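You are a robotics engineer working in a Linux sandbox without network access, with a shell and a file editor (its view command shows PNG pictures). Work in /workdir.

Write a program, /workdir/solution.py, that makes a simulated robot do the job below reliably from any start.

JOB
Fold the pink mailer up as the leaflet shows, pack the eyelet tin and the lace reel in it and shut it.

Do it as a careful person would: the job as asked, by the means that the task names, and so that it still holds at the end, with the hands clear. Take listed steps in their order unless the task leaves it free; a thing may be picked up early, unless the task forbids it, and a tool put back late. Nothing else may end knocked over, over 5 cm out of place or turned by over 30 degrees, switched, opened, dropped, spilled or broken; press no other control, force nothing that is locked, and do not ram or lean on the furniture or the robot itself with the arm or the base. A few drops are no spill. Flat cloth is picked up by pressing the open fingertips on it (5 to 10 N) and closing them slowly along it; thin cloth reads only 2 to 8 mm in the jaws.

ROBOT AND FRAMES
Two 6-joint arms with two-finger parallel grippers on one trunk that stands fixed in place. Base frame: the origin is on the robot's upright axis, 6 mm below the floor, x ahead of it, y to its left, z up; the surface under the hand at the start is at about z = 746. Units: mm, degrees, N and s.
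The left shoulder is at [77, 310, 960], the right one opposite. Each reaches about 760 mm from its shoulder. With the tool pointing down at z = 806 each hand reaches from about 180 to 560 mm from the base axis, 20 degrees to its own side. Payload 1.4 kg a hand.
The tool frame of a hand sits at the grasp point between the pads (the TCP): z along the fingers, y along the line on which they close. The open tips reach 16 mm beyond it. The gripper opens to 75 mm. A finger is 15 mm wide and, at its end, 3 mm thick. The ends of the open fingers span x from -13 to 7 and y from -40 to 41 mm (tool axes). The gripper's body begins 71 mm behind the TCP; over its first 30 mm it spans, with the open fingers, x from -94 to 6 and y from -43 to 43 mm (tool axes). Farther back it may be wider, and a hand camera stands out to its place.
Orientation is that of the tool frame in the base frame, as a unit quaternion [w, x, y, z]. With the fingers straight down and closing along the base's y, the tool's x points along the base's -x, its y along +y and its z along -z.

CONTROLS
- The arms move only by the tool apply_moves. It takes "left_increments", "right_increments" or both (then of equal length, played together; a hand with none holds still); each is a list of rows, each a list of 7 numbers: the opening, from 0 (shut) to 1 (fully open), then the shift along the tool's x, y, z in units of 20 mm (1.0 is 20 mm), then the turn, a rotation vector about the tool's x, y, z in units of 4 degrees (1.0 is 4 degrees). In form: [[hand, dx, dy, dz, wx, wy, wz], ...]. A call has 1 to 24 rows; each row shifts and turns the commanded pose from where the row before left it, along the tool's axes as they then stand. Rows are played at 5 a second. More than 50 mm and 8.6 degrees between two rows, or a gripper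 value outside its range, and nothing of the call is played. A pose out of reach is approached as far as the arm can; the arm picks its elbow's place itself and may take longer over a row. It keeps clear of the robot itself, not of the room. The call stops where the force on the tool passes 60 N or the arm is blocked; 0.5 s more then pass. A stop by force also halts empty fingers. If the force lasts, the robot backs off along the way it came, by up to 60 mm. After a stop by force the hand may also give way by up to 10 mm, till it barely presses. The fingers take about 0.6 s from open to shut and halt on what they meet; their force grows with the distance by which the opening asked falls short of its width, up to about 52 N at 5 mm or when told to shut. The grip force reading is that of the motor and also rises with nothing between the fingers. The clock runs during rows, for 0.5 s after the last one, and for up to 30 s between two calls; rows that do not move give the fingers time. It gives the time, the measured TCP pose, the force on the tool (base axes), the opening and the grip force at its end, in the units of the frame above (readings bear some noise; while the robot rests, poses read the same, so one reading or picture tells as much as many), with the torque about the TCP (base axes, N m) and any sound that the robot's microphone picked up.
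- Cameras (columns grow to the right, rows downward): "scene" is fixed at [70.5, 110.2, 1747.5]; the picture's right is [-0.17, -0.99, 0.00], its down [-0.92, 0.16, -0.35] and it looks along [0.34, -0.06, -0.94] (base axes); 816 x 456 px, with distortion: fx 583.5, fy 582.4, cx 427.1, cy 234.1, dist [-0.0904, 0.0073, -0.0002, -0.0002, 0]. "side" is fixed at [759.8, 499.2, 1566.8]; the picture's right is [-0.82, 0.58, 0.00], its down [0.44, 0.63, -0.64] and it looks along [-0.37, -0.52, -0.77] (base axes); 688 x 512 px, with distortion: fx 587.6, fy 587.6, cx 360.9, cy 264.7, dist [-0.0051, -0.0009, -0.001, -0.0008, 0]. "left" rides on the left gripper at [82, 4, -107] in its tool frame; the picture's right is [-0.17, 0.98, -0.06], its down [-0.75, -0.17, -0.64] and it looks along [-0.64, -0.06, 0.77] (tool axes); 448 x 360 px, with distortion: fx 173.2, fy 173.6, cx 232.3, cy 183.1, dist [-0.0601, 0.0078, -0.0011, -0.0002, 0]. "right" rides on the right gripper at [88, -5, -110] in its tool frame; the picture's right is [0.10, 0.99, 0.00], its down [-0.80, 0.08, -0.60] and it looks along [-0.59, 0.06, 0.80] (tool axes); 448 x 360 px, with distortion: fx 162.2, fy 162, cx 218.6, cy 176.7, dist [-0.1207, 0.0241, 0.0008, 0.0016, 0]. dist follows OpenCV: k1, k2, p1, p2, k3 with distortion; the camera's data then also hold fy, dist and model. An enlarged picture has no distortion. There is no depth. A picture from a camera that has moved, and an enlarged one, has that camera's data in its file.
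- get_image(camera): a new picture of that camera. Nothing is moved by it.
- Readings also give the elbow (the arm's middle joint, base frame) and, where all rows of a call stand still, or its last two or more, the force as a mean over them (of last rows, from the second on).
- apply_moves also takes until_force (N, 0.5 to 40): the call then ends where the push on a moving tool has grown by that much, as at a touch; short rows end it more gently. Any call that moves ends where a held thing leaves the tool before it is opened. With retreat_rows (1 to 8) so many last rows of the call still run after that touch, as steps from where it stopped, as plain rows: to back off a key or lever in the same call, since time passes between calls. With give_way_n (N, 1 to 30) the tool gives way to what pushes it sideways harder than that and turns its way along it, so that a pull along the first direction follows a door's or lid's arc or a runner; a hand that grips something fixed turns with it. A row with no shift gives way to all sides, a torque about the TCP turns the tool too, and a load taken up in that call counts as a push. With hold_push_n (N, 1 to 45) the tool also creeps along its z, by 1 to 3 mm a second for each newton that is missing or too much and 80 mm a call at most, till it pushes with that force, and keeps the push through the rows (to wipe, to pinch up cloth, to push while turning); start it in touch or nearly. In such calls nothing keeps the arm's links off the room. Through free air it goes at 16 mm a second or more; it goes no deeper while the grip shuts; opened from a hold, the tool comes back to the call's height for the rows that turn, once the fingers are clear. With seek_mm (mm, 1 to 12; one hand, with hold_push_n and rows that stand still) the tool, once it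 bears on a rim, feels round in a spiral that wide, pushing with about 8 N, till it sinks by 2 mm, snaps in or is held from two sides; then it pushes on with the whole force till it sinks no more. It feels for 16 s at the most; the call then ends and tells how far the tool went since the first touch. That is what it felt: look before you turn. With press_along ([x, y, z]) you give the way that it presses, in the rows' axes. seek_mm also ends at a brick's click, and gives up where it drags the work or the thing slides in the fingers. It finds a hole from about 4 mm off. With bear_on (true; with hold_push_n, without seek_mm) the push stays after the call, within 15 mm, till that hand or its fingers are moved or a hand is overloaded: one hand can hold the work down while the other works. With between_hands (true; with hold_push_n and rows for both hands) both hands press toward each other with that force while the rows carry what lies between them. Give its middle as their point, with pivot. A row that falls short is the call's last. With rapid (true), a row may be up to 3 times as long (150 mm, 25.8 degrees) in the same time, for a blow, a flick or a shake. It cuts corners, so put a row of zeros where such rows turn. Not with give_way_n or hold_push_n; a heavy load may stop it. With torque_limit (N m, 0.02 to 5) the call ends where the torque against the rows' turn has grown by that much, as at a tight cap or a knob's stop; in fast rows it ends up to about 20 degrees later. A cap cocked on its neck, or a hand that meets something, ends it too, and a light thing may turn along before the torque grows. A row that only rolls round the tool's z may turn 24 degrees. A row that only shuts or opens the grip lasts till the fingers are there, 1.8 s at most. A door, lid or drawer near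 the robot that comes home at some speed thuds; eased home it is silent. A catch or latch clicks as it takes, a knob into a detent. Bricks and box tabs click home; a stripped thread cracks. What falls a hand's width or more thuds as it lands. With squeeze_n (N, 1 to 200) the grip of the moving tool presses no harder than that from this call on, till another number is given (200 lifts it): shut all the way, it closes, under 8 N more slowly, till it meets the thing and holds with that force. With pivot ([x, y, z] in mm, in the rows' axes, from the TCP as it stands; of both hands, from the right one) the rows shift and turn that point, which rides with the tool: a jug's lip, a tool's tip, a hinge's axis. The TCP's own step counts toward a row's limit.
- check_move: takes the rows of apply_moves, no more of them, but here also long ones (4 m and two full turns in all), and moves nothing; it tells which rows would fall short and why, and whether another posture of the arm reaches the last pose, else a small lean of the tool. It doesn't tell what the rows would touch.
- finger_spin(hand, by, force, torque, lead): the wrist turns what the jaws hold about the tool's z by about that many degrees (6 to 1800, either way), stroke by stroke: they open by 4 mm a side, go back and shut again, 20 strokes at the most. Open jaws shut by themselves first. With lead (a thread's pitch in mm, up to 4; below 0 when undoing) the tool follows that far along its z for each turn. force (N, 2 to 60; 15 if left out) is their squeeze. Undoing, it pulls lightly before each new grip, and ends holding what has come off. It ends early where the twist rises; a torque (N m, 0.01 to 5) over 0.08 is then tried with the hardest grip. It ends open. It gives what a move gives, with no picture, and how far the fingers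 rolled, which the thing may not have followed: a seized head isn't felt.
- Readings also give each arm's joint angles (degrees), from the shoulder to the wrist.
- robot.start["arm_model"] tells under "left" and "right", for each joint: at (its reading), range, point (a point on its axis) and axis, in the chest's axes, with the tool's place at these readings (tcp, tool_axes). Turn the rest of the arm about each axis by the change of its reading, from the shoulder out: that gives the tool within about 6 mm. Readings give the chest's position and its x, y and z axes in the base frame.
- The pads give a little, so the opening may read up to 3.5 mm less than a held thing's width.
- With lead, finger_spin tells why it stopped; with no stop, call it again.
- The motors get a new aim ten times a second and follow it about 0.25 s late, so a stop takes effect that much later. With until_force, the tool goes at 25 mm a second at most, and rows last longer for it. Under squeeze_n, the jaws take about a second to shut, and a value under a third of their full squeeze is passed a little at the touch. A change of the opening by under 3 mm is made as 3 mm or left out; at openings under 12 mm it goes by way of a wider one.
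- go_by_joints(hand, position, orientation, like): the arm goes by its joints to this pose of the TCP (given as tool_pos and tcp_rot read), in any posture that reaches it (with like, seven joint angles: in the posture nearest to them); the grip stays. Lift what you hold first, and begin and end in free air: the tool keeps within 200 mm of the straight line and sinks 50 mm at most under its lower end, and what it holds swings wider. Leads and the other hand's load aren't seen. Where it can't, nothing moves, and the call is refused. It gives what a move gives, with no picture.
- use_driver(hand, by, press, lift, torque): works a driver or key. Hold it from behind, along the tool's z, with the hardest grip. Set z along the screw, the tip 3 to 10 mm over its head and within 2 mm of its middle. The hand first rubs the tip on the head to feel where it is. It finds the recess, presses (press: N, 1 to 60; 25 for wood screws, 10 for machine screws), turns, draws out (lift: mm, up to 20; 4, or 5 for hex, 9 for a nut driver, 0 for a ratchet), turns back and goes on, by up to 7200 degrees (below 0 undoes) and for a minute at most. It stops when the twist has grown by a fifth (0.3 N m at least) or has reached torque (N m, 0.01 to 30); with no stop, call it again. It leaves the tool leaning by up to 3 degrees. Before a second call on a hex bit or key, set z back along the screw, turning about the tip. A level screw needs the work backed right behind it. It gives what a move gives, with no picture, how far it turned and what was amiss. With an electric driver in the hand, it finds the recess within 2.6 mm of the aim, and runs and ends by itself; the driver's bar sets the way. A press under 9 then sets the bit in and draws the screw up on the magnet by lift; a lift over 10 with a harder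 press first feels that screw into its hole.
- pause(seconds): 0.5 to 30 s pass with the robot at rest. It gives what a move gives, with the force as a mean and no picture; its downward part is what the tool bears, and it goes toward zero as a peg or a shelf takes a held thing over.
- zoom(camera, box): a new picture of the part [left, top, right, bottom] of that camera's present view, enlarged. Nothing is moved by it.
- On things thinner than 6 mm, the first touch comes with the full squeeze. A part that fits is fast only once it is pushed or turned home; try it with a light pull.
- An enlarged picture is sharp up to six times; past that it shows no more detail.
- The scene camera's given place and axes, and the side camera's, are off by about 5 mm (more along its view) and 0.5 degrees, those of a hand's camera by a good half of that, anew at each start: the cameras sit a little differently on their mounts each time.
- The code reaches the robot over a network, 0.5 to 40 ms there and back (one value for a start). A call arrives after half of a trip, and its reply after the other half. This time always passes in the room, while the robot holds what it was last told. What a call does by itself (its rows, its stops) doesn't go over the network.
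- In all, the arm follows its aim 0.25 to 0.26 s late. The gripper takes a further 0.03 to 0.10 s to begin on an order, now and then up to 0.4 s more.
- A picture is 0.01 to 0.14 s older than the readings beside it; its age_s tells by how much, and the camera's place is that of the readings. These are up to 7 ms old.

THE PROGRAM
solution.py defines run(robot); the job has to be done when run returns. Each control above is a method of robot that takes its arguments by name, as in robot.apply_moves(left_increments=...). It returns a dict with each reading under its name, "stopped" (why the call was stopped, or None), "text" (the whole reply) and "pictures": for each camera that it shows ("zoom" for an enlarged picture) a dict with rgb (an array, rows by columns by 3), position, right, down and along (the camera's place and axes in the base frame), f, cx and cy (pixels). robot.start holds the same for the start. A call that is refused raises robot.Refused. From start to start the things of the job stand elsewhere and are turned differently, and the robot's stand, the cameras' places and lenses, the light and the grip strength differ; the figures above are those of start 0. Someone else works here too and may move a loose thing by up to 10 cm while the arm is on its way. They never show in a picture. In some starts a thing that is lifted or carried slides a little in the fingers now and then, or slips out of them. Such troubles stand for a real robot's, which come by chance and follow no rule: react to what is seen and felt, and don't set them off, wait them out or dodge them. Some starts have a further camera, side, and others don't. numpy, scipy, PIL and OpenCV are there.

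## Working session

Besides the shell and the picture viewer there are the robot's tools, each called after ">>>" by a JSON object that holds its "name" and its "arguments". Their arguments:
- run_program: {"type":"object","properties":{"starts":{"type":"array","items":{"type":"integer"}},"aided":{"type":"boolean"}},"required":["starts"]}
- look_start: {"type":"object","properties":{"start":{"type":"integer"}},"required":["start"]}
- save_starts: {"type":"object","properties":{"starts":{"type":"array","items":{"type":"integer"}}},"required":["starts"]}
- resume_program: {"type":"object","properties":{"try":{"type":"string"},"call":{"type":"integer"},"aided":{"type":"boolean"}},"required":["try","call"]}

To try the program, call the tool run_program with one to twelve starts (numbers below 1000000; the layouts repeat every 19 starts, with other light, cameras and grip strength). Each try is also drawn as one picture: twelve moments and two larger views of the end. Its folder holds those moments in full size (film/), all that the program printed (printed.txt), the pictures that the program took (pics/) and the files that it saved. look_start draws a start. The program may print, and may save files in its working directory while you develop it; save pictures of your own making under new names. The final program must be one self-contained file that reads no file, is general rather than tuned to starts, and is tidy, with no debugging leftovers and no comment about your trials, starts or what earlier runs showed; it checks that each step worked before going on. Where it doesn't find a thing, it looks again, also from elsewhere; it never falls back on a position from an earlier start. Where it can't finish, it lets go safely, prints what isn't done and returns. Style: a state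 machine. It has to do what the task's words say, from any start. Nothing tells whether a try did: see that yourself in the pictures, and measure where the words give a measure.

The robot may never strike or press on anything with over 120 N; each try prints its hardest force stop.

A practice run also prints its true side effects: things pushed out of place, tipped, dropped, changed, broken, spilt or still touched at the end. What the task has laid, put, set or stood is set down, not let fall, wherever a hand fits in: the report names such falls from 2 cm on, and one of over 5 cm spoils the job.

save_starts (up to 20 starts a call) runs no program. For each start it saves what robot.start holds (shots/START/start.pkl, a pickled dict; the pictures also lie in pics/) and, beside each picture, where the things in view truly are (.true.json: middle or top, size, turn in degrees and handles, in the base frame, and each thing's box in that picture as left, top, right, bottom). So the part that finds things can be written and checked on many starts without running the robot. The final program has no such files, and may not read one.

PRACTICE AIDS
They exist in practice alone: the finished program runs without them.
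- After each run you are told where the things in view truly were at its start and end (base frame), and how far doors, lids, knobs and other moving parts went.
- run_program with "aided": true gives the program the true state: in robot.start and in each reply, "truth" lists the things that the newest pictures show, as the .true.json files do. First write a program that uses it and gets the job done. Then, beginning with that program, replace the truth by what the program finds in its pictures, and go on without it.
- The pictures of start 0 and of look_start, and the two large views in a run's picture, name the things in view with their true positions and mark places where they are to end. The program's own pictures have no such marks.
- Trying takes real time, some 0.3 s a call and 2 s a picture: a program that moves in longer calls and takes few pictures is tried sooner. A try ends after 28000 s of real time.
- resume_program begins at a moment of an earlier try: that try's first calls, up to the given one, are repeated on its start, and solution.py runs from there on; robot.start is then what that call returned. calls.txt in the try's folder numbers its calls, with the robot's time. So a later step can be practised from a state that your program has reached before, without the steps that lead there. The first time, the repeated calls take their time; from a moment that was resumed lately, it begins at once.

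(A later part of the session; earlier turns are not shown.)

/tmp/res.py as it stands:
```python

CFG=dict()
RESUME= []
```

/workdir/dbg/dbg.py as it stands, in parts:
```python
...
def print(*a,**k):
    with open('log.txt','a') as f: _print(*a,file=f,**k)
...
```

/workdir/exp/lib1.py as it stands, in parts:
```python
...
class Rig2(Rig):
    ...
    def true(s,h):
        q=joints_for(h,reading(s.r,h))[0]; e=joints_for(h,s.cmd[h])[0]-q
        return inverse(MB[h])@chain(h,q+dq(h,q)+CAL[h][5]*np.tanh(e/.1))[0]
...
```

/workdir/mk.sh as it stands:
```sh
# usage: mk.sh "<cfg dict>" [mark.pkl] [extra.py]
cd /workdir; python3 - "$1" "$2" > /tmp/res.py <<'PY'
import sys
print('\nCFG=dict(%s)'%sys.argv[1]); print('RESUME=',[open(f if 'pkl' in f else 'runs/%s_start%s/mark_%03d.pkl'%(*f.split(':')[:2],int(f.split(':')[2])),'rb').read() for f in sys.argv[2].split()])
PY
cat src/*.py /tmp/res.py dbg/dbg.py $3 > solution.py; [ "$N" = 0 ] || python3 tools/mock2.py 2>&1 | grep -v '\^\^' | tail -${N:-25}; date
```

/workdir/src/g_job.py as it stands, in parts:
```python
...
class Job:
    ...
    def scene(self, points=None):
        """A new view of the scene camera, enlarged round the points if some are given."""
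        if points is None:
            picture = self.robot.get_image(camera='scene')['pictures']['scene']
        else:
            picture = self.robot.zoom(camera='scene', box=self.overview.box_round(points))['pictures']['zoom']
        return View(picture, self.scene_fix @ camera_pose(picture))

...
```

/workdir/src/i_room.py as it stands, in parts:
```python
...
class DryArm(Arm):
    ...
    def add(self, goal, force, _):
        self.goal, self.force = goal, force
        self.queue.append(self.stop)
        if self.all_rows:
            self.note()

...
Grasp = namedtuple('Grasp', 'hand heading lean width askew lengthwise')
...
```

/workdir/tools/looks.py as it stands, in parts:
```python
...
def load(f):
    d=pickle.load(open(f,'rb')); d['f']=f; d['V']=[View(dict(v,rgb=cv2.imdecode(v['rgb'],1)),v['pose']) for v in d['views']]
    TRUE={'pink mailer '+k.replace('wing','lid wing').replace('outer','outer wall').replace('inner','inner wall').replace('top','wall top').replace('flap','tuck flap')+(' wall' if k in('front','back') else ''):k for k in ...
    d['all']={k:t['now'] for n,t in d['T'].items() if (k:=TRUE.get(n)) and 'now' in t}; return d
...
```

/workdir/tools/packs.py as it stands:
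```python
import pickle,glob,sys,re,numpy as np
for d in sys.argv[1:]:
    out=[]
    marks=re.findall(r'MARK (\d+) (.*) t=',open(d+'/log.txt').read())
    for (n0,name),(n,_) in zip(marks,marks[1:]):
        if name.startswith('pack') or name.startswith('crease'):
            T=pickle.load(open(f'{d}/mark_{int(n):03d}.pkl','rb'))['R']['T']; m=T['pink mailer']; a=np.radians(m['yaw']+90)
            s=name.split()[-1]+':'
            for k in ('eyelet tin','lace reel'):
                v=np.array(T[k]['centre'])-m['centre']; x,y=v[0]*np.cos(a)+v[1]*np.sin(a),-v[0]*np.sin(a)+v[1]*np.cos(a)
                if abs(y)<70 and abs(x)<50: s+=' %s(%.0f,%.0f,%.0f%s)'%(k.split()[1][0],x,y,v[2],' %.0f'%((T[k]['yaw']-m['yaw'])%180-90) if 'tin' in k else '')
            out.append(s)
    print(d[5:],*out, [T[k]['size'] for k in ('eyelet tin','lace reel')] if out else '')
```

```bash
cd /workdir; cat src/a_kin.py src/e_cal.py
```

```text
import contextlib
import functools
import itertools
import re
from collections import Counter, namedtuple

import cv2
import numpy as np
from scipy.ndimage import binary_fill_holes, gaussian_filter1d
from scipy.optimize import least_squares
from scipy.spatial.distance import cdist
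from scipy.spatial.transform import Rotation

HANDS = ('left', 'right')
SIGN = {'left': 1, 'right': -1}
OTHER = {'left': 'right', 'right': 'left'}
EX, EY, EZ = np.eye(3)
DOWN = np.diag([-1.0, 1.0, -1.0])


# ---------------------------------------------------------------- geometry

def vec(*values):
    return np.array(values, float)


def unit(v):
    v = np.asarray(v, float)
    return v / (np.linalg.norm(v, axis=-1, keepdims=True) + 1e-12)


def turn(degrees):
    """Rotation matrix of a rotation vector given in degrees."""
    return cv2.Rodrigues(np.radians(np.asarray(degrees, float)))[0]


def turn_of(matrix):
    return np.degrees(Rotation.from_matrix(matrix).as_rotvec())


def frame(rotation=np.eye(3), origin=(0, 0, 0)):
    pose = np.eye(4)
    pose[:3, :3] = rotation
    pose[:3, 3] = origin
    return pose


def inverse(pose):
    return frame(pose[:3, :3].T, -pose[:3, :3].T @ pose[:3, 3])


def apply(pose, points):
    return np.asarray(points, float) @ pose[:3, :3].T + pose[:3, 3]


def about(point, degrees):
    """The motion that turns by a rotation vector about a point."""
    rotation = turn(degrees)
    return frame(rotation, point - rotation @ point)


# ---------------------------------------------------------------- arm kinematics

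WRIST = vec(-44, 0, -166.3)
JOINT_LOW = vec(-148, -88, 2, -88, 2, -118)
JOINT_HIGH = vec(173, 118, 175, 88, 178, 118)
JOINT_HOME = vec(0, 0, 90, 0, 90, 0)


def chain(hand, q):
    """Tool pose, joint places and joint axes at the joint angles q."""
    s = SIGN[hand]
    links = [vec(60, 300 * s, 960), vec(20, 0, 0), vec(0, 0, 264), vec(245, 0, 60), vec(74, 0, 0), vec(0, 0, 0)]
    local_axes = [-s * EZ, EY, EY, EY, s * EZ, -s * EX]
    place, rotation, places, axes = np.zeros(3), np.eye(3), [], []
    for link, axis, angle in zip(links, local_axes, q - JOINT_HOME):
        place = place + rotation @ link
        places.append(place)
        axes.append(rotation @ axis)
        rotation = rotation @ turn(axis * angle)
    rotation = rotation @ np.column_stack([-EZ, EY, EX])
    return frame(rotation, place - rotation @ WRIST), np.array(places), np.array(axes)


def joints_for(hand, pose):
    """Joint angles for a tool pose, and how many degrees they stay inside their limits."""
    s = SIGN[hand]
    wrist = apply(pose, WRIST) - vec(60, 300 * s, 960)
    heading = np.degrees(np.arctan2(wrist[1], wrist[0]))
    tool = turn(-heading * EZ) @ pose[:3, :3]
    pitch = np.arctan2(-tool[2, 2], tool[0, 2])
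    swing = np.degrees(np.arcsin(np.clip(tool[1, 2], -1, 1)))
    rest = turn(-swing * EZ) @ turn(-np.degrees(pitch) * EY) @ tool
    roll = np.degrees(np.arctan2(rest[2, 1], rest[1, 1]))
    out = np.hypot(wrist[0], wrist[1]) - 20 - 74 * np.cos(pitch)
    up = wrist[2] + 74 * np.sin(pitch)
    upper, fore, span = 264.0, np.hypot(245, 60), np.hypot(out, up)
    bend = np.arccos(np.clip((span ** 2 - upper ** 2 - fore ** 2) / (2 * upper * fore), -1, 1))
    shoulder = np.degrees(np.arctan2(out, up) - np.arctan2(fore * np.sin(bend), upper + fore * np.cos(bend)))
    elbow = np.degrees(bend + np.arctan2(60, 245))
    q = vec(-s * heading, shoulder, elbow, np.degrees(pitch) - shoulder - elbow + 90, 90 + s * swing, -s * roll)
    return q, min(np.min(q - JOINT_LOW), np.min(JOINT_HIGH - q), (upper + fore - 8 - span) / 2)


CHEST_FRONT, CHEST_TOP = 150, 835
HAND_BALLS = np.array(2 * [(0, 0, 10, 7), (-10, 0, -10, 17), (-22, 0, -35, 28)]
                      + [(-44, 0, -112, 30), (-44, 0, -140, 30), (85, 0, -115, 21), (50, 0, -125, 12), (15, 0, -125, 12)]
                      + [(x, y, -72, 26) for x in (-14, -72) for y in (-21, 21)], float)
JAW_SIDES = np.array([-1] * 3 + [1] * 3 + [0] * 5 + [-1, 1] * 2)


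def arm_balls(hand, q, grip=0):
    """Middles and radii of balls that cover the fingers, the hand, the wrist motors and the forearm."""
    pose, places, axes = chain(hand, q)
    out = SIGN[hand] * axes[4]
    arm = [places[4], places[4] + 40 * out, places[4] + 75 * out, places[3],
           *(places[3] + k * (places[2] - places[3]) for k in (0.2, 0.4, 0.6))]
    x, y, z, radii = HAND_BALLS.T
    opened = np.c_[x, JAW_SIDES * np.maximum(abs(y), 0.62 * grip), z]
    return np.vstack([apply(pose, opened), arm]), np.r_[radii, 36, 38, 38, 42, 32, 32, 32]


def chest_gap(balls):
    middles, radii = balls
    beyond = middles[:, [0, 2]] - (CHEST_FRONT, CHEST_TOP)
    plate = np.linalg.norm(np.maximum(beyond, 0), axis=1) + np.minimum(beyond.max(1), 0)
    post = np.hypot(middles[:, 0] - 60, abs(middles[:, 1]) - 300) - 50 + np.maximum(middles[:, 2] - 1000, 0)
    return (np.minimum(plate, post) - radii).min()


def arm_gap(one, other):
    return (np.linalg.norm(one[0][:, None] - other[0], axis=2) - one[1][:, None] - other[1]).min()


# ---------------------------------------------------------------- calibration on the flat blank

# Rows: joint offsets, sag, play under weight, play when driven, the arm's stand, the camera's mount.
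ERROR_MEANS = np.array([[0] * 6, [0, 0.045, 0.03, 0.3, 0.2, 0], [0] * 6, [-0.15, -0.03, 0, -0.03, -0.04, -0.04],
                        [0] * 6, [0] * 6])
ERROR_SPREADS = np.array([[3] * 6, [0.05, 0.05, 0.05, 0.3, 0.3, 0.3], [0.1, 0.1, 0.1, 0.2, 0.2, 0.2], [0.1] * 6,
                          [0.7, 0.7, 1, 12, 12, 12], [0.3, 0.3, 0.3, 3, 3, 3]])

# Hand postures and fingertip places (x, y to the hand's side, z) from which a hand's camera sights the blank.
SIGHTINGS = [
    (across, 0, 50, (30, 200, 120)), (across, 30, 25, (70, 130, 90)), (across, 45, 0, (50, 70, 100)),
    (across, 20, -15, (0, 40, 70)), (across, 0, 0, (50, 120, 60)), (across, 5, 10, (-10, 170, 70)),
    (along, 45, 0, (0, 110, 70)), (along, 35, 25, (80, 40, 90)), (along, 30, -10, (-20, 10, 60)),
    (along, 0, 0, (-50, 30, 70)), (along, 10, 35, (40, 70, 100)),
]


def sight_from_afar(view):
    """Finds the flat blank in a view whose direction is off by several degrees."""
    turns = [view.pose @ frame(turn((x, y, z))) for x in range(-12, 13, 3) for y in range(-12, 13, 3) for z in (-4, 0, 4)]
    view.pose = max(turns, key=lambda pose: rim_contrast(view, pose))
    return sight_flat_blank(view, (14, 8, 5, 3, 2))


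def fit_arm(arm, blank, mount, sightings):
    """Fits the arm's errors to camera poses that were sighted on the blank. Also gives the misses in millimetres."""
    def model(x):
        x = ERROR_MEANS + x.reshape(6, 6) * ERROR_SPREADS
        return x[:4], blank @ nudge(x[4]) @ inverse(blank), mount @ nudge(x[5])

    def misses(x):
        errors, stand, camera = model(x)
        steps = [inverse(stand @ chain(arm.hand, q + (errors * causes).sum(0))[0]) @ blank @ seen @ inverse(camera)
                 for q, causes, seen in sightings]
        return np.array([np.r_[step[:3, 3], 3 * turn_of(step[:3, :3])] for step in steps])

    fit = least_squares(lambda x: np.r_[misses(x).ravel(), x / 2], np.zeros(36), loss='soft_l1', max_nfev=25)
    return model(fit.x), np.linalg.norm(misses(fit.x)[:, :3], axis=1)


def park(body, *arms):
    for arm in arms:
        arm.work = np.eye(4)
        arm.to((230, 430 * arm.sign, 930), DOWN, TIP, pace=40, swing=8)
    body.play()


def sighting_poses(arm, blank):
    """The sighting poses that this arm can take, each brought toward the middle of its reach as far as needed."""
    for posture, first, second, (x, y, z) in SIGHTINGS:
        rotation, place = posture(arm, first, second), apply(blank, (x, y * arm.sign, z))
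        for share in np.arange(0, 1, 0.1):
            tip = place + share * (vec(370, 130 * arm.sign, place[2]) - place)
            q, room = arm.joints_at(frame(rotation, tip - rotation @ TIP))
            if room > 6 and chest_gap(arm_balls(arm.hand, q)) > 45:
                yield tip, rotation
                break


def calibrate_arm(body, arm, blank):
    shots = []
    for tip, rotation in list(sighting_poses(arm, blank)):
        arm.to(tip, rotation, TIP, grip=0, pace=40, swing=8)
        arm.to()
        body.play()
        picture = body.robot.get_image(camera=arm.hand)['pictures'][arm.hand]
        mount = inverse(arm.read) @ camera_pose(picture)
        shots.append((*arm.joints(), View(picture, inverse(blank) @ arm.pose() @ arm.mount)))
    park(body, arm)
    sightings = [(q, causes, view.pose) for q, causes, view in shots if sight_from_afar(view)]
    if len(sightings) >= 6:
        model, misses = fit_arm(arm, blank, mount, sightings)
        if np.median(misses) < 2:
            return model
    raise Trouble(f'the {arm.hand} camera does not find the blank where it lay')
```

```bash
cd /workdir && python3 - <<'E'
import json,glob,cv2,numpy as np
c=[]
for f in sorted(glob.glob('shots/*/pics/*.true.json')):
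    d=json.load(open(f)); L=d if isinstance(d,list) else d.get('things',d)
    for t in L:
        if 'leaflet' in t['name']:
            b=t.get('box') or t.get('picture_box'); c.append(((b[2]-b[0])*(b[3]-b[1]),f,b))
c.sort(reverse=True); ims=[]; seen=set()
for a,f,b in c:
    s=f.split('/')[1]
    if s in seen or not ('scene' in f or 'side' in f): continue
    seen.add(s); im=cv2.imread(f.replace('.true.json','.png'))[max(int(b[1]),0):int(b[3]),max(int(b[0]),0):int(b[2])]
    ims.append(cv2.resize(im,(300,300),interpolation=cv2.INTER_CUBIC)); print(s,end=' ')
    if len(ims)==8: break
cv2.imwrite('v/m.png',np.vstack([np.hstack(ims[:4]),np.hstack(ims[4:])]))
E
```

```text
Traceback (most recent call last):
  File "<stdin>", line 15, in <module>
ValueError: need at least one array to concatenate
```

View /workdir/v/m.png

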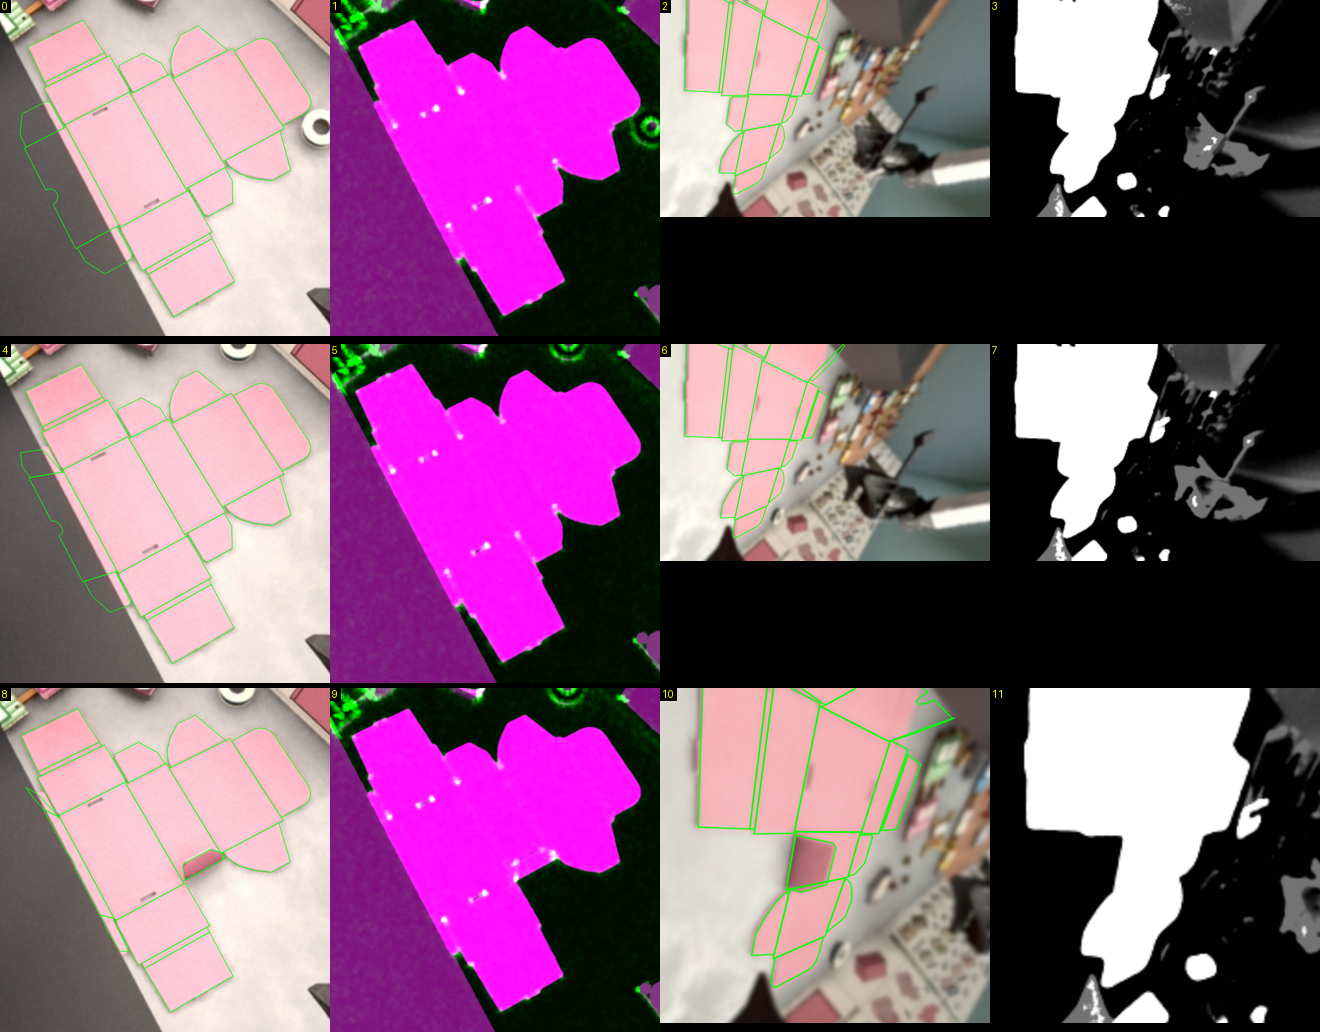

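```bash
cd /workdir && python3 - <<'E'
import json,glob,cv2,numpy as np,pickle,sys
exec(open('src/a_kin.py').read())
ims=[]
for d in sorted(glob.glob('runs/127_*')):
    T=pickle.load(open(sorted(glob.glob(d+'/mark_*.pkl'))[-1],'rb'))['R']['T']
    if 'mailer leaflet' not in T: continue
    t=T['mailer leaflet']; f=sorted(glob.glob(d+'/pics/*scene.png'))[0]; j=json.load(open(f[:-3]+'json'))
    R=np.array([j['right'],j['down'],j['along']]); p=R@(np.array(t['centre'])-j['position']); u,v=int(j['cx']+j['f']*p[0]/p[2]),int(j['cy']+j['f']*p[1]/p[2])
    im=cv2.copyMakeBorder(cv2.imread(f),200,200,200,200,0)[v+110:v+290,u+60:u+340]; ims.append(cv2.resize(im,None,fx=1.55,fy=1.55,interpolation=cv2.INTER_CUBIC)); print(d[-3:],t['size'],end=' ')
    if len(ims)==6: break
cv2.imwrite('v/m.png',np.vstack([np.hstack(ims[:3]),np.hstack(ims[3:6])]))
E
```

```text
191 [420.0, 193.0, 265.0] 193 [420.0, 193.0, 265.0] 194 [420.0, 193.0, 265.0] 195 [420.0, 193.0, 265.0] 196 [420.0, 193.0, 265.0] 197 [420.0, 193.0, 265.0] 
```

View /workdir/v/m.png

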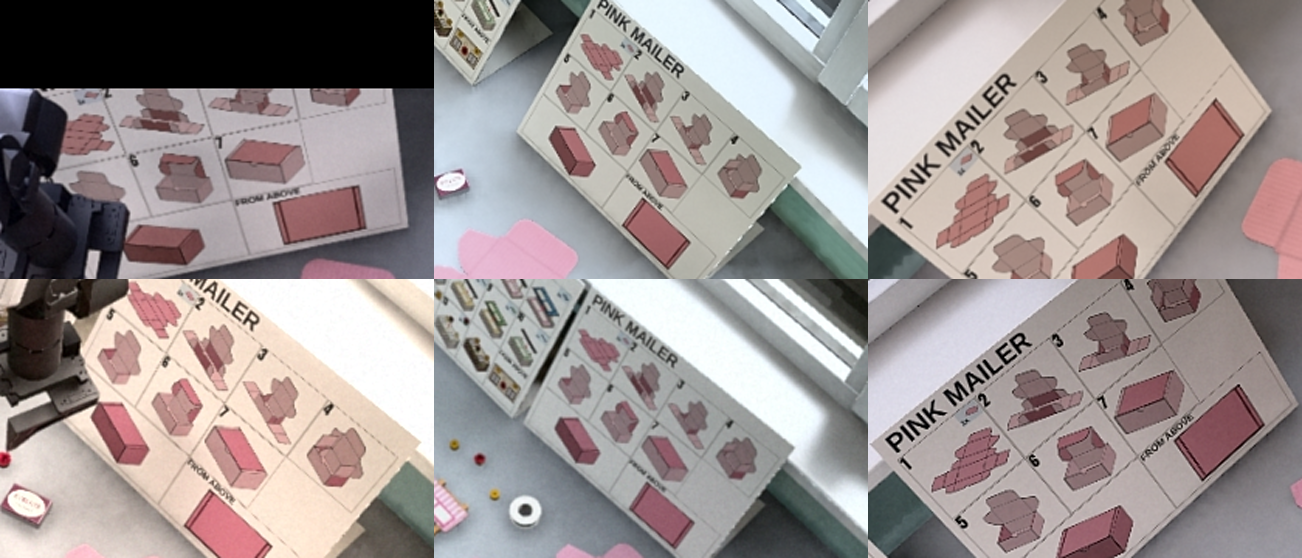

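```bash
cd /workdir
N=0 sh mk.sh ""; Q=1 python3 tools/mock2.py 10 2>&1 | tail -3
```

```text
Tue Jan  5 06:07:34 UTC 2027
end
left: [] 
mock time 801
```

>>> {"name": "run_program", "arguments": {"starts": [195,200,209,211,214,217,219,223,224,225,226,227], "aided": true}}

```text
start 195: the program ran to its end; ended at 1098 s after 508 calls; force stops 0; side effects: none; picture: runs/128_start195/film.png
truly, at the start (base frame, mm): pink mailer middle [234.0, 114.0, 734.0], turned -90.0 degrees; eyelet tin middle [370.0, 318.0, 741.0], turned -57.0 degrees; pink mailer inside top [238.0, 114.0, 736.0], turned -90.0 degrees; lace reel middle [479.0, 22.0, 741.0], turned 160.0 degrees; yellow baby t-shirt middle [372.0, -384.0, 754.0], its own corners (two of the hem, then the upper outer ends) [[325.0, -472.0, 734.0], [372.0, -450.0, 755.0], [477.0, -446.0, 736.0], [319.0, -299.0, 734.0]], the middle of its top edge [462.0, -398.0, 741.0], 26% lying open; rose button middle [376.0, 397.0, 740.0], turned 149.0 degrees; thumb nut middle [332.0, 436.0, 738.0], turned 47.0 degrees; book page middle [255.0, 405.0, 746.0], turned -77.0 degrees; pink mailer left inner wall middle [233.0, 290.0, 734.0], turned to -0.0 degrees (shut 90.0, open 0.0); pink mailer left back ear middle [311.0, 211.0, 734.0], turned to 0.0 degrees (shut 90.0, open 0.0); thumb nut middle [373.0, 478.0, 738.0], turned 63.0 degrees; board rest middle [215.0, 396.0, 738.0], turned -77.0 degrees; pink mailer left wall top middle [233.0, 257.0, 734.0], turned to -0.0 degrees (shut 90.0, open 0.0); pink mailer left lid wing middle [390.0, 204.0, 734.0], turned to 0.0 degrees (shut 90.0, open 0.0); pink mailer left outer wall middle [233.0, 223.0, 734.0], turned to -0.0 degrees (shut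 90.0, open 0.0); book page middle [175.0, 387.0, 746.0], turned -77.0 degrees
truly, at the end (base frame, mm): pink mailer middle [396.0, -23.0, 734.0], turned -94.0 degrees; eyelet tin middle [396.0, 6.0, 744.0], turned -6.0 degrees; pink mailer inside top [400.0, -23.0, 736.0], turned -94.0 degrees; lace reel middle [392.0, -50.0, 744.0], turned -172.0 degrees; yellow baby t-shirt middle [372.0, -384.0, 754.0], its own corners (two of the hem, then the upper outer ends) [[325.0, -472.0, 734.0], [372.0, -450.0, 755.0], [477.0, -446.0, 736.0], [319.0, -299.0, 734.0]], the middle of its top edge [462.0, -398.0, 741.0], 26% lying open; pink mailer left wall top middle [402.0, 52.0, 795.0], turned to 94.8 degrees (shut 90.0, open 0.0); pink mailer right wall top middle [391.0, -98.0, 796.0], turned to 87.0 degrees (shut 90.0, open 0.0); mailer leaflet middle [616.0, 255.0, 865.0], turned -77.0 degrees; pink mailer left outer wall middle [402.0, 55.0, 765.0], turned to 89.6 degrees (shut 90.0, open 0.0); pink mailer right back ear middle [418.0, -100.0, 763.0], turned to 90.0 degrees (shut 90.0, open 0.0); pink mailer right outer wall middle [391.0, -101.0, 765.0], turned to 89.6 degrees (shut 90.0, open 0.0); pink mailer left back ear middle [429.0, 50.0, 763.0], turned to 89.5 degrees (shut 90.0, open 0.0); pink mailer left inner wall middle [401.0, 48.0, 765.0], turned to 84.5 degrees (shut 90.0, open 0.0); pink mailer left front ear middle [374.0, 54.0, 764.0], turned to 89.4 degrees (shut 90.0, open 0.0); pink mailer right inner wall middle [391.0, -94.0, 766.0], turned to 92.3 degrees (shut 90.0, open 0.0); pink mailer left lid wing middle [403.0, 42.0, 771.0], turned to 95.3 degrees (shut 90.0, open 0.0)
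truly, parts that move: pink mailer left inner wall turns from 90 (shut) to 0 (open) degrees: -0 at the start, -0 to 109 on the way, 84.5 at the end; pink mailer left back ear turns from 90 (shut) to 0 (open) degrees: 0 at the start, 0 to 172 on the way, 89.5 at the end; pink mailer left wall top turns from 90 (shut) to 0 (open) degrees: -0 at the start, -0 to 95.3 on the way, 94.8 at the end; pink mailer left lid wing turns from 90 (shut) to 0 (open) degrees: 0 at the start, -1.5 to 162 on the way, 95.3 at the end; pink mailer left outer wall turns from 90 (shut) to 0 (open) degrees: -0 at the start, -0 to 91 on the way, 89.6 at the end; pink mailer left front ear turns from 90 (shut) to 0 (open) degrees: -0 at the start, -19.1 to 172 on the way, 89.4 at the end; pink mailer back wall turns from 90 (shut) to 0 (open) degrees: -0 at the start, -0 to 91.3 on the way, 91.3 at the end; pink mailer lid turns from 90 (shut) to 0 (open) degrees: -0 at the start, -3.8 to 91.5 on the way, 91.5 at the end
left: [] front=89 back=91 lid=92 flap=88 lfe=89 lbe=90 lw=95 lo=90 lt=95 li=84 rfe=90 rbe=90 rw=98 ro=90 rt=87 ri=92

start 200: the program ran to its end; ended at 1157 s after 571 calls; force stops 0; side effects: none; picture: runs/128_start200/film.png
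truly, at the start (base frame, mm): pink mailer middle [471.0, 31.0, 738.0], turned -86.0 degrees; eyelet tin middle [659.0, 291.0, 745.0], turned 55.0 degrees; pink mailer inside top [475.0, 31.0, 739.0], turned -86.0 degrees; lace reel middle [635.0, -157.0, 745.0], turned -143.0 degrees; spacer strip middle [349.0, 516.0, 748.0], turned -32.0 degrees; board rest middle [361.0, 540.0, 741.0], turned -22.0 degrees; spacer strip middle [346.0, 470.0, 748.0], turned -34.0 degrees; spacer strip middle [389.0, 612.0, 748.0], turned -14.0 degrees; spacer strip middle [423.0, 558.0, 745.0], turned -12.0 degrees; spacer strip middle [387.0, 650.0, 748.0], turned -1.0 degrees; yellow baby t-shirt middle [428.0, -422.0, 758.0], its own corners (two of the hem, then the upper outer ends) [[366.0, -500.0, 738.0], [416.0, -486.0, 758.0], [520.0, -504.0, 739.0], [393.0, -329.0, 737.0]], the middle of its top edge [514.0, -453.0, 744.0], 26% lying open; book page middle [412.0, 744.0, 750.0], turned -91.0 degrees; book page middle [385.0, 336.0, 749.0], turned -119.0 degrees; book back board middle [529.0, 551.0, 759.0], turned -91.0 degrees; board rest middle [423.0, 315.0, 741.0], turned -119.0 degrees; book cover middle [494.0, 741.0, 751.0], turned -91.0 degrees
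truly, at the end (base frame, mm): pink mailer middle [381.0, -41.0, 738.0], turned -90.0 degrees; eyelet tin middle [386.0, -7.0, 748.0], turned 0.0 degrees; pink mailer inside top [385.0, -41.0, 739.0], turned -90.0 degrees; lace reel middle [384.0, -65.0, 748.0], turned -155.0 degrees; book page middle [461.0, 293.0, 749.0], turned -119.0 degrees; board rest middle [423.0, 315.0, 741.0], turned -119.0 degrees; yellow baby t-shirt middle [428.0, -422.0, 758.0], its own corners (two of the hem, then the upper outer ends) [[366.0, -500.0, 738.0], [416.0, -486.0, 758.0], [520.0, -504.0, 739.0], [393.0, -329.0, 737.0]], the middle of its top edge [514.0, -453.0, 744.0], 26% lying open; pink mailer right wall top middle [380.0, -116.0, 799.0], turned to 88.5 degrees (shut 90.0, open 0.0); book page middle [385.0, 336.0, 749.0], turned -119.0 degrees; pink mailer left wall top middle [381.0, 34.0, 799.0], turned to 94.8 degrees (shut 90.0, open 0.0); pink mailer right outer wall middle [380.0, -120.0, 769.0], turned to 89.5 degrees (shut 90.0, open 0.0); pink mailer left outer wall middle [381.0, 37.0, 769.0], turned to 89.6 degrees (shut 90.0, open 0.0); pink mailer right back ear middle [407.0, -116.0, 766.0], turned to 89.4 degrees (shut 90.0, open 0.0); pink mailer left back ear middle [408.0, 34.0, 766.0], turned to 89.4 degrees (shut 90.0, open 0.0); pink mailer right inner wall middle [380.0, -113.0, 769.0], turned to 90.8 degrees (shut 90.0, open 0.0); pink mailer left inner wall middle [381.0, 30.0, 769.0], turned to 84.5 degrees (shut 90.0, open 0.0)
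truly, parts that move: pink mailer left inner wall turns from 90 (shut) to 0 (open) degrees: -0 at the start, -0 to 109.5 on the way, 84.5 at the end; pink mailer left wall top turns from 90 (shut) to 0 (open) degrees: -0 at the start, -0 to 95.4 on the way, 94.8 at the end; pink mailer left outer wall turns from 90 (shut) to 0 (open) degrees: -0 at the start, -0 to 91.1 on the way, 89.6 at the end; pink mailer left back ear turns from 90 (shut) to 0 (open) degrees: 0 at the start, 0 to 172 on the way, 89.4 at the end; pink mailer left front ear turns from 90 (shut) to 0 (open) degrees: -0 at the start, -11.4 to 172 on the way, 89.4 at the end; pink mailer left lid wing turns from 90 (shut) to 0 (open) degrees: 0 at the start, -1.1 to 169.7 on the way, 100 at the end; pink mailer back wall turns from 90 (shut) to 0 (open) degrees: -0 at the start, -0 to 91.3 on the way, 91.3 at the end; pink mailer lid turns from 90 (shut) to 0 (open) degrees: -0 at the start, -1.9 to 91.5 on the way, 91.5 at the end
left: [] front=89 back=91 lid=92 flap=88 lfe=89 lbe=89 lw=100 lo=90 lt=95 li=84 rfe=90 rbe=89 rw=97 ro=90 rt=88 ri=91

start 209: the program ran to its end; ended at 1001 s after 443 calls; force stops 0; side effects: none; picture: runs/128_start209/film.png
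truly, at the start (base frame, mm): pink mailer middle [334.0, -16.0, 748.0], turned -101.0 degrees; eyelet tin middle [511.0, 215.0, 754.0], turned -42.0 degrees; pink mailer inside top [338.0, -17.0, 749.0], turned -101.0 degrees; lace reel middle [435.0, -224.0, 755.0], turned 5.0 degrees; book back board middle [359.0, 513.0, 769.0], turned -78.0 degrees; pink mailer right inner wall middle [301.0, -189.0, 748.0], turned to -0.0 degrees (shut 90.0, open 0.0); pink mailer right wall top middle [307.0, -157.0, 748.0], turned to -0.0 degrees (shut 90.0, open 0.0); spacer strip middle [240.0, 534.0, 759.0], turned -12.0 degrees; pink mailer right back ear middle [393.0, -126.0, 748.0], turned to 0.0 degrees (shut 90.0, open 0.0); pink mailer right outer wall middle [314.0, -124.0, 748.0], turned to -0.0 degrees (shut 90.0, open 0.0); board rest middle [239.0, 494.0, 752.0], turned -6.0 degrees; spacer strip middle [227.0, 436.0, 759.0], turned 12.0 degrees; pink mailer right lid wing middle [472.0, -134.0, 748.0], turned to 0.0 degrees (shut 90.0, open 0.0); spacer strip middle [197.0, 577.0, 756.0], turned 12.0 degrees; pink mailer right front ear middle [240.0, -96.0, 748.0], turned to -0.0 degrees (shut 90.0, open 0.0); spacer strip middle [237.0, 389.0, 759.0], turned 12.0 degrees
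truly, at the end (base frame, mm): pink mailer middle [371.0, -30.0, 748.0], turned -90.0 degrees; eyelet tin middle [372.0, -1.0, 757.0], turned 0.0 degrees; pink mailer inside top [375.0, -30.0, 749.0], turned -90.0 degrees; lace reel middle [372.0, -57.0, 758.0], turned -4.0 degrees; book page middle [356.0, 318.0, 760.0], turned -78.0 degrees; thumb nut middle [466.0, 308.0, 752.0], turned 102.0 degrees; board rest middle [316.0, 310.0, 751.0], turned -78.0 degrees; pink mailer left wall top middle [371.0, 46.0, 809.0], turned to 94.8 degrees (shut 90.0, open 0.0); pink mailer right wall top middle [372.0, -105.0, 809.0], turned to 87.7 degrees (shut 90.0, open 0.0); pink mailer left outer wall middle [371.0, 49.0, 779.0], turned to 89.6 degrees (shut 90.0, open 0.0); pink mailer right outer wall middle [372.0, -108.0, 779.0], turned to 89.5 degrees (shut 90.0, open 0.0); thumb nut middle [421.0, 359.0, 752.0], turned 143.0 degrees; book page middle [276.0, 301.0, 760.0], turned -78.0 degrees; pink mailer left back ear middle [398.0, 46.0, 776.0], turned to 89.4 degrees (shut 90.0, open 0.0); pink mailer right back ear middle [399.0, -105.0, 776.0], turned to 89.4 degrees (shut 90.0, open 0.0); pink mailer left inner wall middle [371.0, 42.0, 779.0], turned to 84.5 degrees (shut 90.0, open 0.0)
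truly, parts that move: pink mailer right inner wall turns from 90 (shut) to 0 (open) degrees: -0 at the start, -0 to 109.4 on the way, 91.6 at the end; pink mailer right wall top turns from 90 (shut) to 0 (open) degrees: -0 at the start, -0 to 98.7 on the way, 87.7 at the end; pink mailer right back ear turns from 90 (shut) to 0 (open) degrees: 0 at the start, 0 to 172 on the way, 89.4 at the end; pink mailer right outer wall turns from 90 (shut) to 0 (open) degrees: -0 at the start, -0 to 90.5 on the way, 89.5 at the end; pink mailer right lid wing turns from 90 (shut) to 0 (open) degrees: 0 at the start, 0 to 163.8 on the way, 95.6 at the end; pink mailer right front ear turns from 90 (shut) to 0 (open) degrees: -0 at the start, -12.4 to 172 on the way, 89.4 at the end; pink mailer left inner wall turns from 90 (shut) to 0 (open) degrees: -0 at the start, -0 to 109.7 on the way, 84.5 at the end; pink mailer left wall top turns from 90 (shut) to 0 (open) degrees: -0 at the start, -0 to 95.1 on the way, 94.8 at the end
left: [] front=89 back=91 lid=92 flap=88 lfe=89 lbe=89 lw=96 lo=90 lt=95 li=84 rfe=89 rbe=89 rw=96 ro=90 rt=88 ri=92

start 211: the program ran to its end; ended at 1125 s after 530 calls; force stops 0; side effects: none; picture: runs/128_start211/film.png
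truly, at the start (base frame, mm): pink mailer middle [381.0, -137.0, 743.0], turned -97.0 degrees; eyelet tin middle [517.0, 48.0, 750.0], turned 59.0 degrees; pink mailer inside top [385.0, -138.0, 744.0], turned -97.0 degrees; lace reel middle [427.0, -336.0, 750.0], turned 111.0 degrees; pink mailer right front ear middle [293.0, -224.0, 743.0], turned to -0.0 degrees (shut 90.0, open 0.0); pink mailer right wall top middle [365.0, -279.0, 743.0], turned to -0.0 degrees (shut 90.0, open 0.0); pink mailer right outer wall middle [369.0, -245.0, 743.0], turned to -0.0 degrees (shut 90.0, open 0.0); pink mailer right inner wall middle [361.0, -312.0, 743.0], turned to -0.0 degrees (shut 90.0, open 0.0); spacer strip middle [449.0, 363.0, 754.0], turned -25.0 degrees; spacer strip middle [452.0, 398.0, 754.0], turned -11.0 degrees; pink mailer front wall middle [303.0, -128.0, 743.0], turned to 0.0 degrees (shut 90.0, open 0.0); spacer strip middle [433.0, 302.0, 752.0], turned -11.0 degrees; pink mailer right back ear middle [448.0, -242.0, 743.0], turned to 0.0 degrees (shut 90.0, open 0.0); board rest middle [473.0, 397.0, 747.0], turned -44.0 degrees; spacer strip middle [471.0, 493.0, 749.0], turned -11.0 degrees; pink mailer back wall middle [460.0, -146.0, 743.0], turned to -0.0 degrees (shut 90.0, open 0.0)
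truly, at the end (base frame, mm): pink mailer middle [375.0, -20.0, 743.0], turned -90.0 degrees; eyelet tin middle [373.0, -51.0, 753.0], turned 1.0 degrees; pink mailer inside top [379.0, -20.0, 744.0], turned -90.0 degrees; lace reel middle [374.0, 4.0, 753.0], turned 118.0 degrees; book page middle [427.0, 209.0, 754.0], turned -101.0 degrees; spacer strip middle [433.0, 302.0, 752.0], turned -11.0 degrees; board rest middle [473.0, 200.0, 746.0], turned -101.0 degrees; book page middle [519.0, 190.0, 754.0], turned -101.0 degrees; pink mailer right wall top middle [375.0, -95.0, 804.0], turned to 86.8 degrees (shut 90.0, open 0.0); spacer strip middle [449.0, 363.0, 754.0], turned -25.0 degrees; pink mailer left wall top middle [375.0, 56.0, 804.0], turned to 86.9 degrees (shut 90.0, open 0.0); pink mailer right outer wall middle [375.0, -98.0, 774.0], turned to 89.6 degrees (shut 90.0, open 0.0); pink mailer right back ear middle [402.0, -95.0, 772.0], turned to 89.9 degrees (shut 90.0, open 0.0); pink mailer left outer wall middle [375.0, 59.0, 774.0], turned to 89.6 degrees (shut 90.0, open 0.0); pink mailer left back ear middle [402.0, 55.0, 772.0], turned to 89.8 degrees (shut 90.0, open 0.0); pink mailer right inner wall middle [375.0, -91.0, 775.0], turned to 92.5 degrees (shut 90.0, open 0.0)
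truly, parts that move: pink mailer right front ear turns from 90 (shut) to 0 (open) degrees: -0 at the start, -16.3 to 172 on the way, 90 at the end; pink mailer right wall top turns from 90 (shut) to 0 (open) degrees: -0 at the start, -0.1 to 98.5 on the way, 86.8 at the end; pink mailer right outer wall turns from 90 (shut) to 0 (open) degrees: -0 at the start, -0 to 90.5 on the way, 89.6 at the end; pink mailer right inner wall turns from 90 (shut) to 0 (open) degrees: -0 at the start, -0.1 to 109.3 on the way, 92.5 at the end; pink mailer front wall turns from 90 (shut) to 0 (open) degrees: 0 at the start, 0 to 142.2 on the way, 89.1 at the end; pink mailer right back ear turns from 90 (shut) to 0 (open) degrees: 0 at the start, 0 to 172 on the way, 89.9 at the end; pink mailer back wall turns from 90 (shut) to 0 (open) degrees: -0 at the start, -0 to 91.3 on the way, 91.3 at the end; pink mailer left inner wall turns from 90 (shut) to 0 (open) degrees: -0 at the start, -0 to 109.8 on the way, 92.4 at the end
left: [] front=89 back=91 lid=92 flap=88 lfe=90 lbe=90 lw=102 lo=90 lt=87 li=92 rfe=90 rbe=90 rw=95 ro=90 rt=87 ri=92

start 214: the program ran to its end; ended at 1125 s after 534 calls; force stops 0; side effects: none; picture: runs/128_start214/film.png
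truly, at the start (base frame, mm): pink mailer middle [234.0, 114.0, 734.0], turned -90.0 degrees; eyelet tin middle [370.0, 318.0, 741.0], turned -57.0 degrees; pink mailer inside top [238.0, 114.0, 736.0], turned -90.0 degrees; lace reel middle [479.0, 22.0, 741.0], turned 160.0 degrees; yellow baby t-shirt middle [372.0, -384.0, 754.0], its own corners (two of the hem, then the upper outer ends) [[325.0, -472.0, 734.0], [372.0, -450.0, 755.0], [477.0, -446.0, 736.0], [319.0, -299.0, 734.0]], the middle of its top edge [462.0, -398.0, 741.0], 26% lying open; pink mailer left inner wall middle [233.0, 290.0, 734.0], turned to -0.0 degrees (shut 90.0, open 0.0); book page middle [255.0, 405.0, 746.0], turned -77.0 degrees; rose button middle [376.0, 397.0, 740.0], turned 149.0 degrees; pink mailer left wall top middle [233.0, 257.0, 734.0], turned to -0.0 degrees (shut 90.0, open 0.0); pink mailer left back ear middle [311.0, 211.0, 734.0], turned to 0.0 degrees (shut 90.0, open 0.0); pink mailer left outer wall middle [233.0, 223.0, 734.0], turned to -0.0 degrees (shut 90.0, open 0.0); thumb nut middle [332.0, 436.0, 738.0], turned 47.0 degrees; board rest middle [215.0, 396.0, 738.0], turned -77.0 degrees; pink mailer left lid wing middle [390.0, 204.0, 734.0], turned to 0.0 degrees (shut 90.0, open 0.0); book page middle [175.0, 387.0, 746.0], turned -77.0 degrees; thumb nut middle [373.0, 478.0, 738.0], turned 63.0 degrees
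truly, at the end (base frame, mm): pink mailer middle [376.0, -26.0, 734.0], turned -90.0 degrees; eyelet tin middle [373.0, 2.0, 744.0], turned -3.0 degrees; pink mailer inside top [380.0, -26.0, 736.0], turned -90.0 degrees; lace reel middle [379.0, -55.0, 744.0], turned -176.0 degrees; yellow baby t-shirt middle [372.0, -384.0, 754.0], its own corners (two of the hem, then the upper outer ends) [[325.0, -472.0, 734.0], [372.0, -450.0, 754.0], [478.0, -446.0, 736.0], [319.0, -299.0, 734.0]], the middle of its top edge [462.0, -398.0, 741.0], 26% lying open; pink mailer left wall top middle [375.0, 49.0, 795.0], turned to 94.0 degrees (shut 90.0, open 0.0); pink mailer right wall top middle [376.0, -101.0, 796.0], turned to 87.0 degrees (shut 90.0, open 0.0); pink mailer left outer wall middle [375.0, 52.0, 765.0], turned to 89.6 degrees (shut 90.0, open 0.0); pink mailer left back ear middle [402.0, 49.0, 763.0], turned to 90.0 degrees (shut 90.0, open 0.0); pink mailer right outer wall middle [376.0, -105.0, 765.0], turned to 89.6 degrees (shut 90.0, open 0.0); pink mailer right back ear middle [403.0, -101.0, 763.0], turned to 89.9 degrees (shut 90.0, open 0.0); pink mailer left inner wall middle [375.0, 45.0, 765.0], turned to 85.3 degrees (shut 90.0, open 0.0); pink mailer left lid wing middle [377.0, 40.0, 771.0], turned to 92.8 degrees (shut 90.0, open 0.0); pink mailer right inner wall middle [376.0, -98.0, 766.0], turned to 92.4 degrees (shut 90.0, open 0.0); pink mailer left front ear middle [347.0, 49.0, 764.0], turned to 89.9 degrees (shut 90.0, open 0.0); pink mailer right lid wing middle [378.0, -91.0, 771.0], turned to 95.6 degrees (shut 90.0, open 0.0)
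truly, parts that move: pink mailer left inner wall turns from 90 (shut) to 0 (open) degrees: -0 at the start, -0 to 109.9 on the way, 85.3 at the end; pink mailer left wall top turns from 90 (shut) to 0 (open) degrees: -0 at the start, -0 to 95.1 on the way, 94 at the end; pink mailer left back ear turns from 90 (shut) to 0 (open) degrees: 0 at the start, 0 to 172 on the way, 90 at the end; pink mailer left outer wall turns from 90 (shut) to 0 (open) degrees: -0 at the start, -0 to 90.9 on the way, 89.6 at the end; pink mailer left lid wing turns from 90 (shut) to 0 (open) degrees: 0 at the start, -1.4 to 164.1 on the way, 92.8 at the end; pink mailer left front ear turns from 90 (shut) to 0 (open) degrees: -0 at the start, -11.3 to 172 on the way, 89.9 at the end; pink mailer back wall turns from 90 (shut) to 0 (open) degrees: -0 at the start, -0.2 to 91.3 on the way, 91.3 at the end; pink mailer lid turns from 90 (shut) to 0 (open) degrees: -0 at the start, -11 to 91.5 on the way, 91.5 at the end
left: [] front=89 back=91 lid=92 flap=88 lfe=90 lbe=90 lw=93 lo=90 lt=94 li=85 rfe=90 rbe=90 rw=96 ro=90 rt=87 ri=92

start 217: the program ran to its end; ended at 1290 s after 593 calls; force stops 0; side effects: none; picture: runs/128_start217/film.png
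truly, at the start (base frame, mm): pink mailer middle [369.0, 134.0, 740.0], turned -69.0 degrees; eyelet tin middle [570.0, 6.0, 746.0], turned -132.0 degrees; pink mailer inside top [373.0, 136.0, 741.0], turned -69.0 degrees; lace reel middle [415.0, 370.0, 747.0], turned 105.0 degrees; pink mailer left wall top middle [319.0, 268.0, 740.0], turned to -0.0 degrees (shut 90.0, open 0.0); pink mailer left outer wall middle [330.0, 236.0, 740.0], turned to -0.0 degrees (shut 90.0, open 0.0); pink mailer left inner wall middle [307.0, 299.0, 740.0], turned to -0.0 degrees (shut 90.0, open 0.0); pink mailer left front ear middle [262.0, 197.0, 740.0], turned to -0.0 degrees (shut 90.0, open 0.0); yellow baby t-shirt middle [484.0, -269.0, 760.0], its own corners (two of the hem, then the upper outer ends) [[443.0, -360.0, 740.0], [488.0, -335.0, 760.0], [593.0, -325.0, 741.0], [426.0, -188.0, 739.0]], the middle of its top edge [575.0, -278.0, 747.0], 26% lying open; pink mailer left back ear middle [408.0, 252.0, 740.0], turned to 0.0 degrees (shut 90.0, open 0.0); pink mailer front wall middle [295.0, 106.0, 740.0], turned to 0.0 degrees (shut 90.0, open 0.0); pink mailer back wall middle [444.0, 162.0, 740.0], turned to -0.0 degrees (shut 90.0, open 0.0); pink mailer left lid wing middle [485.0, 273.0, 740.0], turned to 0.0 degrees (shut 90.0, open 0.0); book page middle [248.0, 481.0, 751.0], turned -77.0 degrees; pink mailer lid middle [516.0, 190.0, 740.0], turned to -0.0 degrees (shut 90.0, open 0.0); board rest middle [294.0, 492.0, 743.0], turned -77.0 degrees
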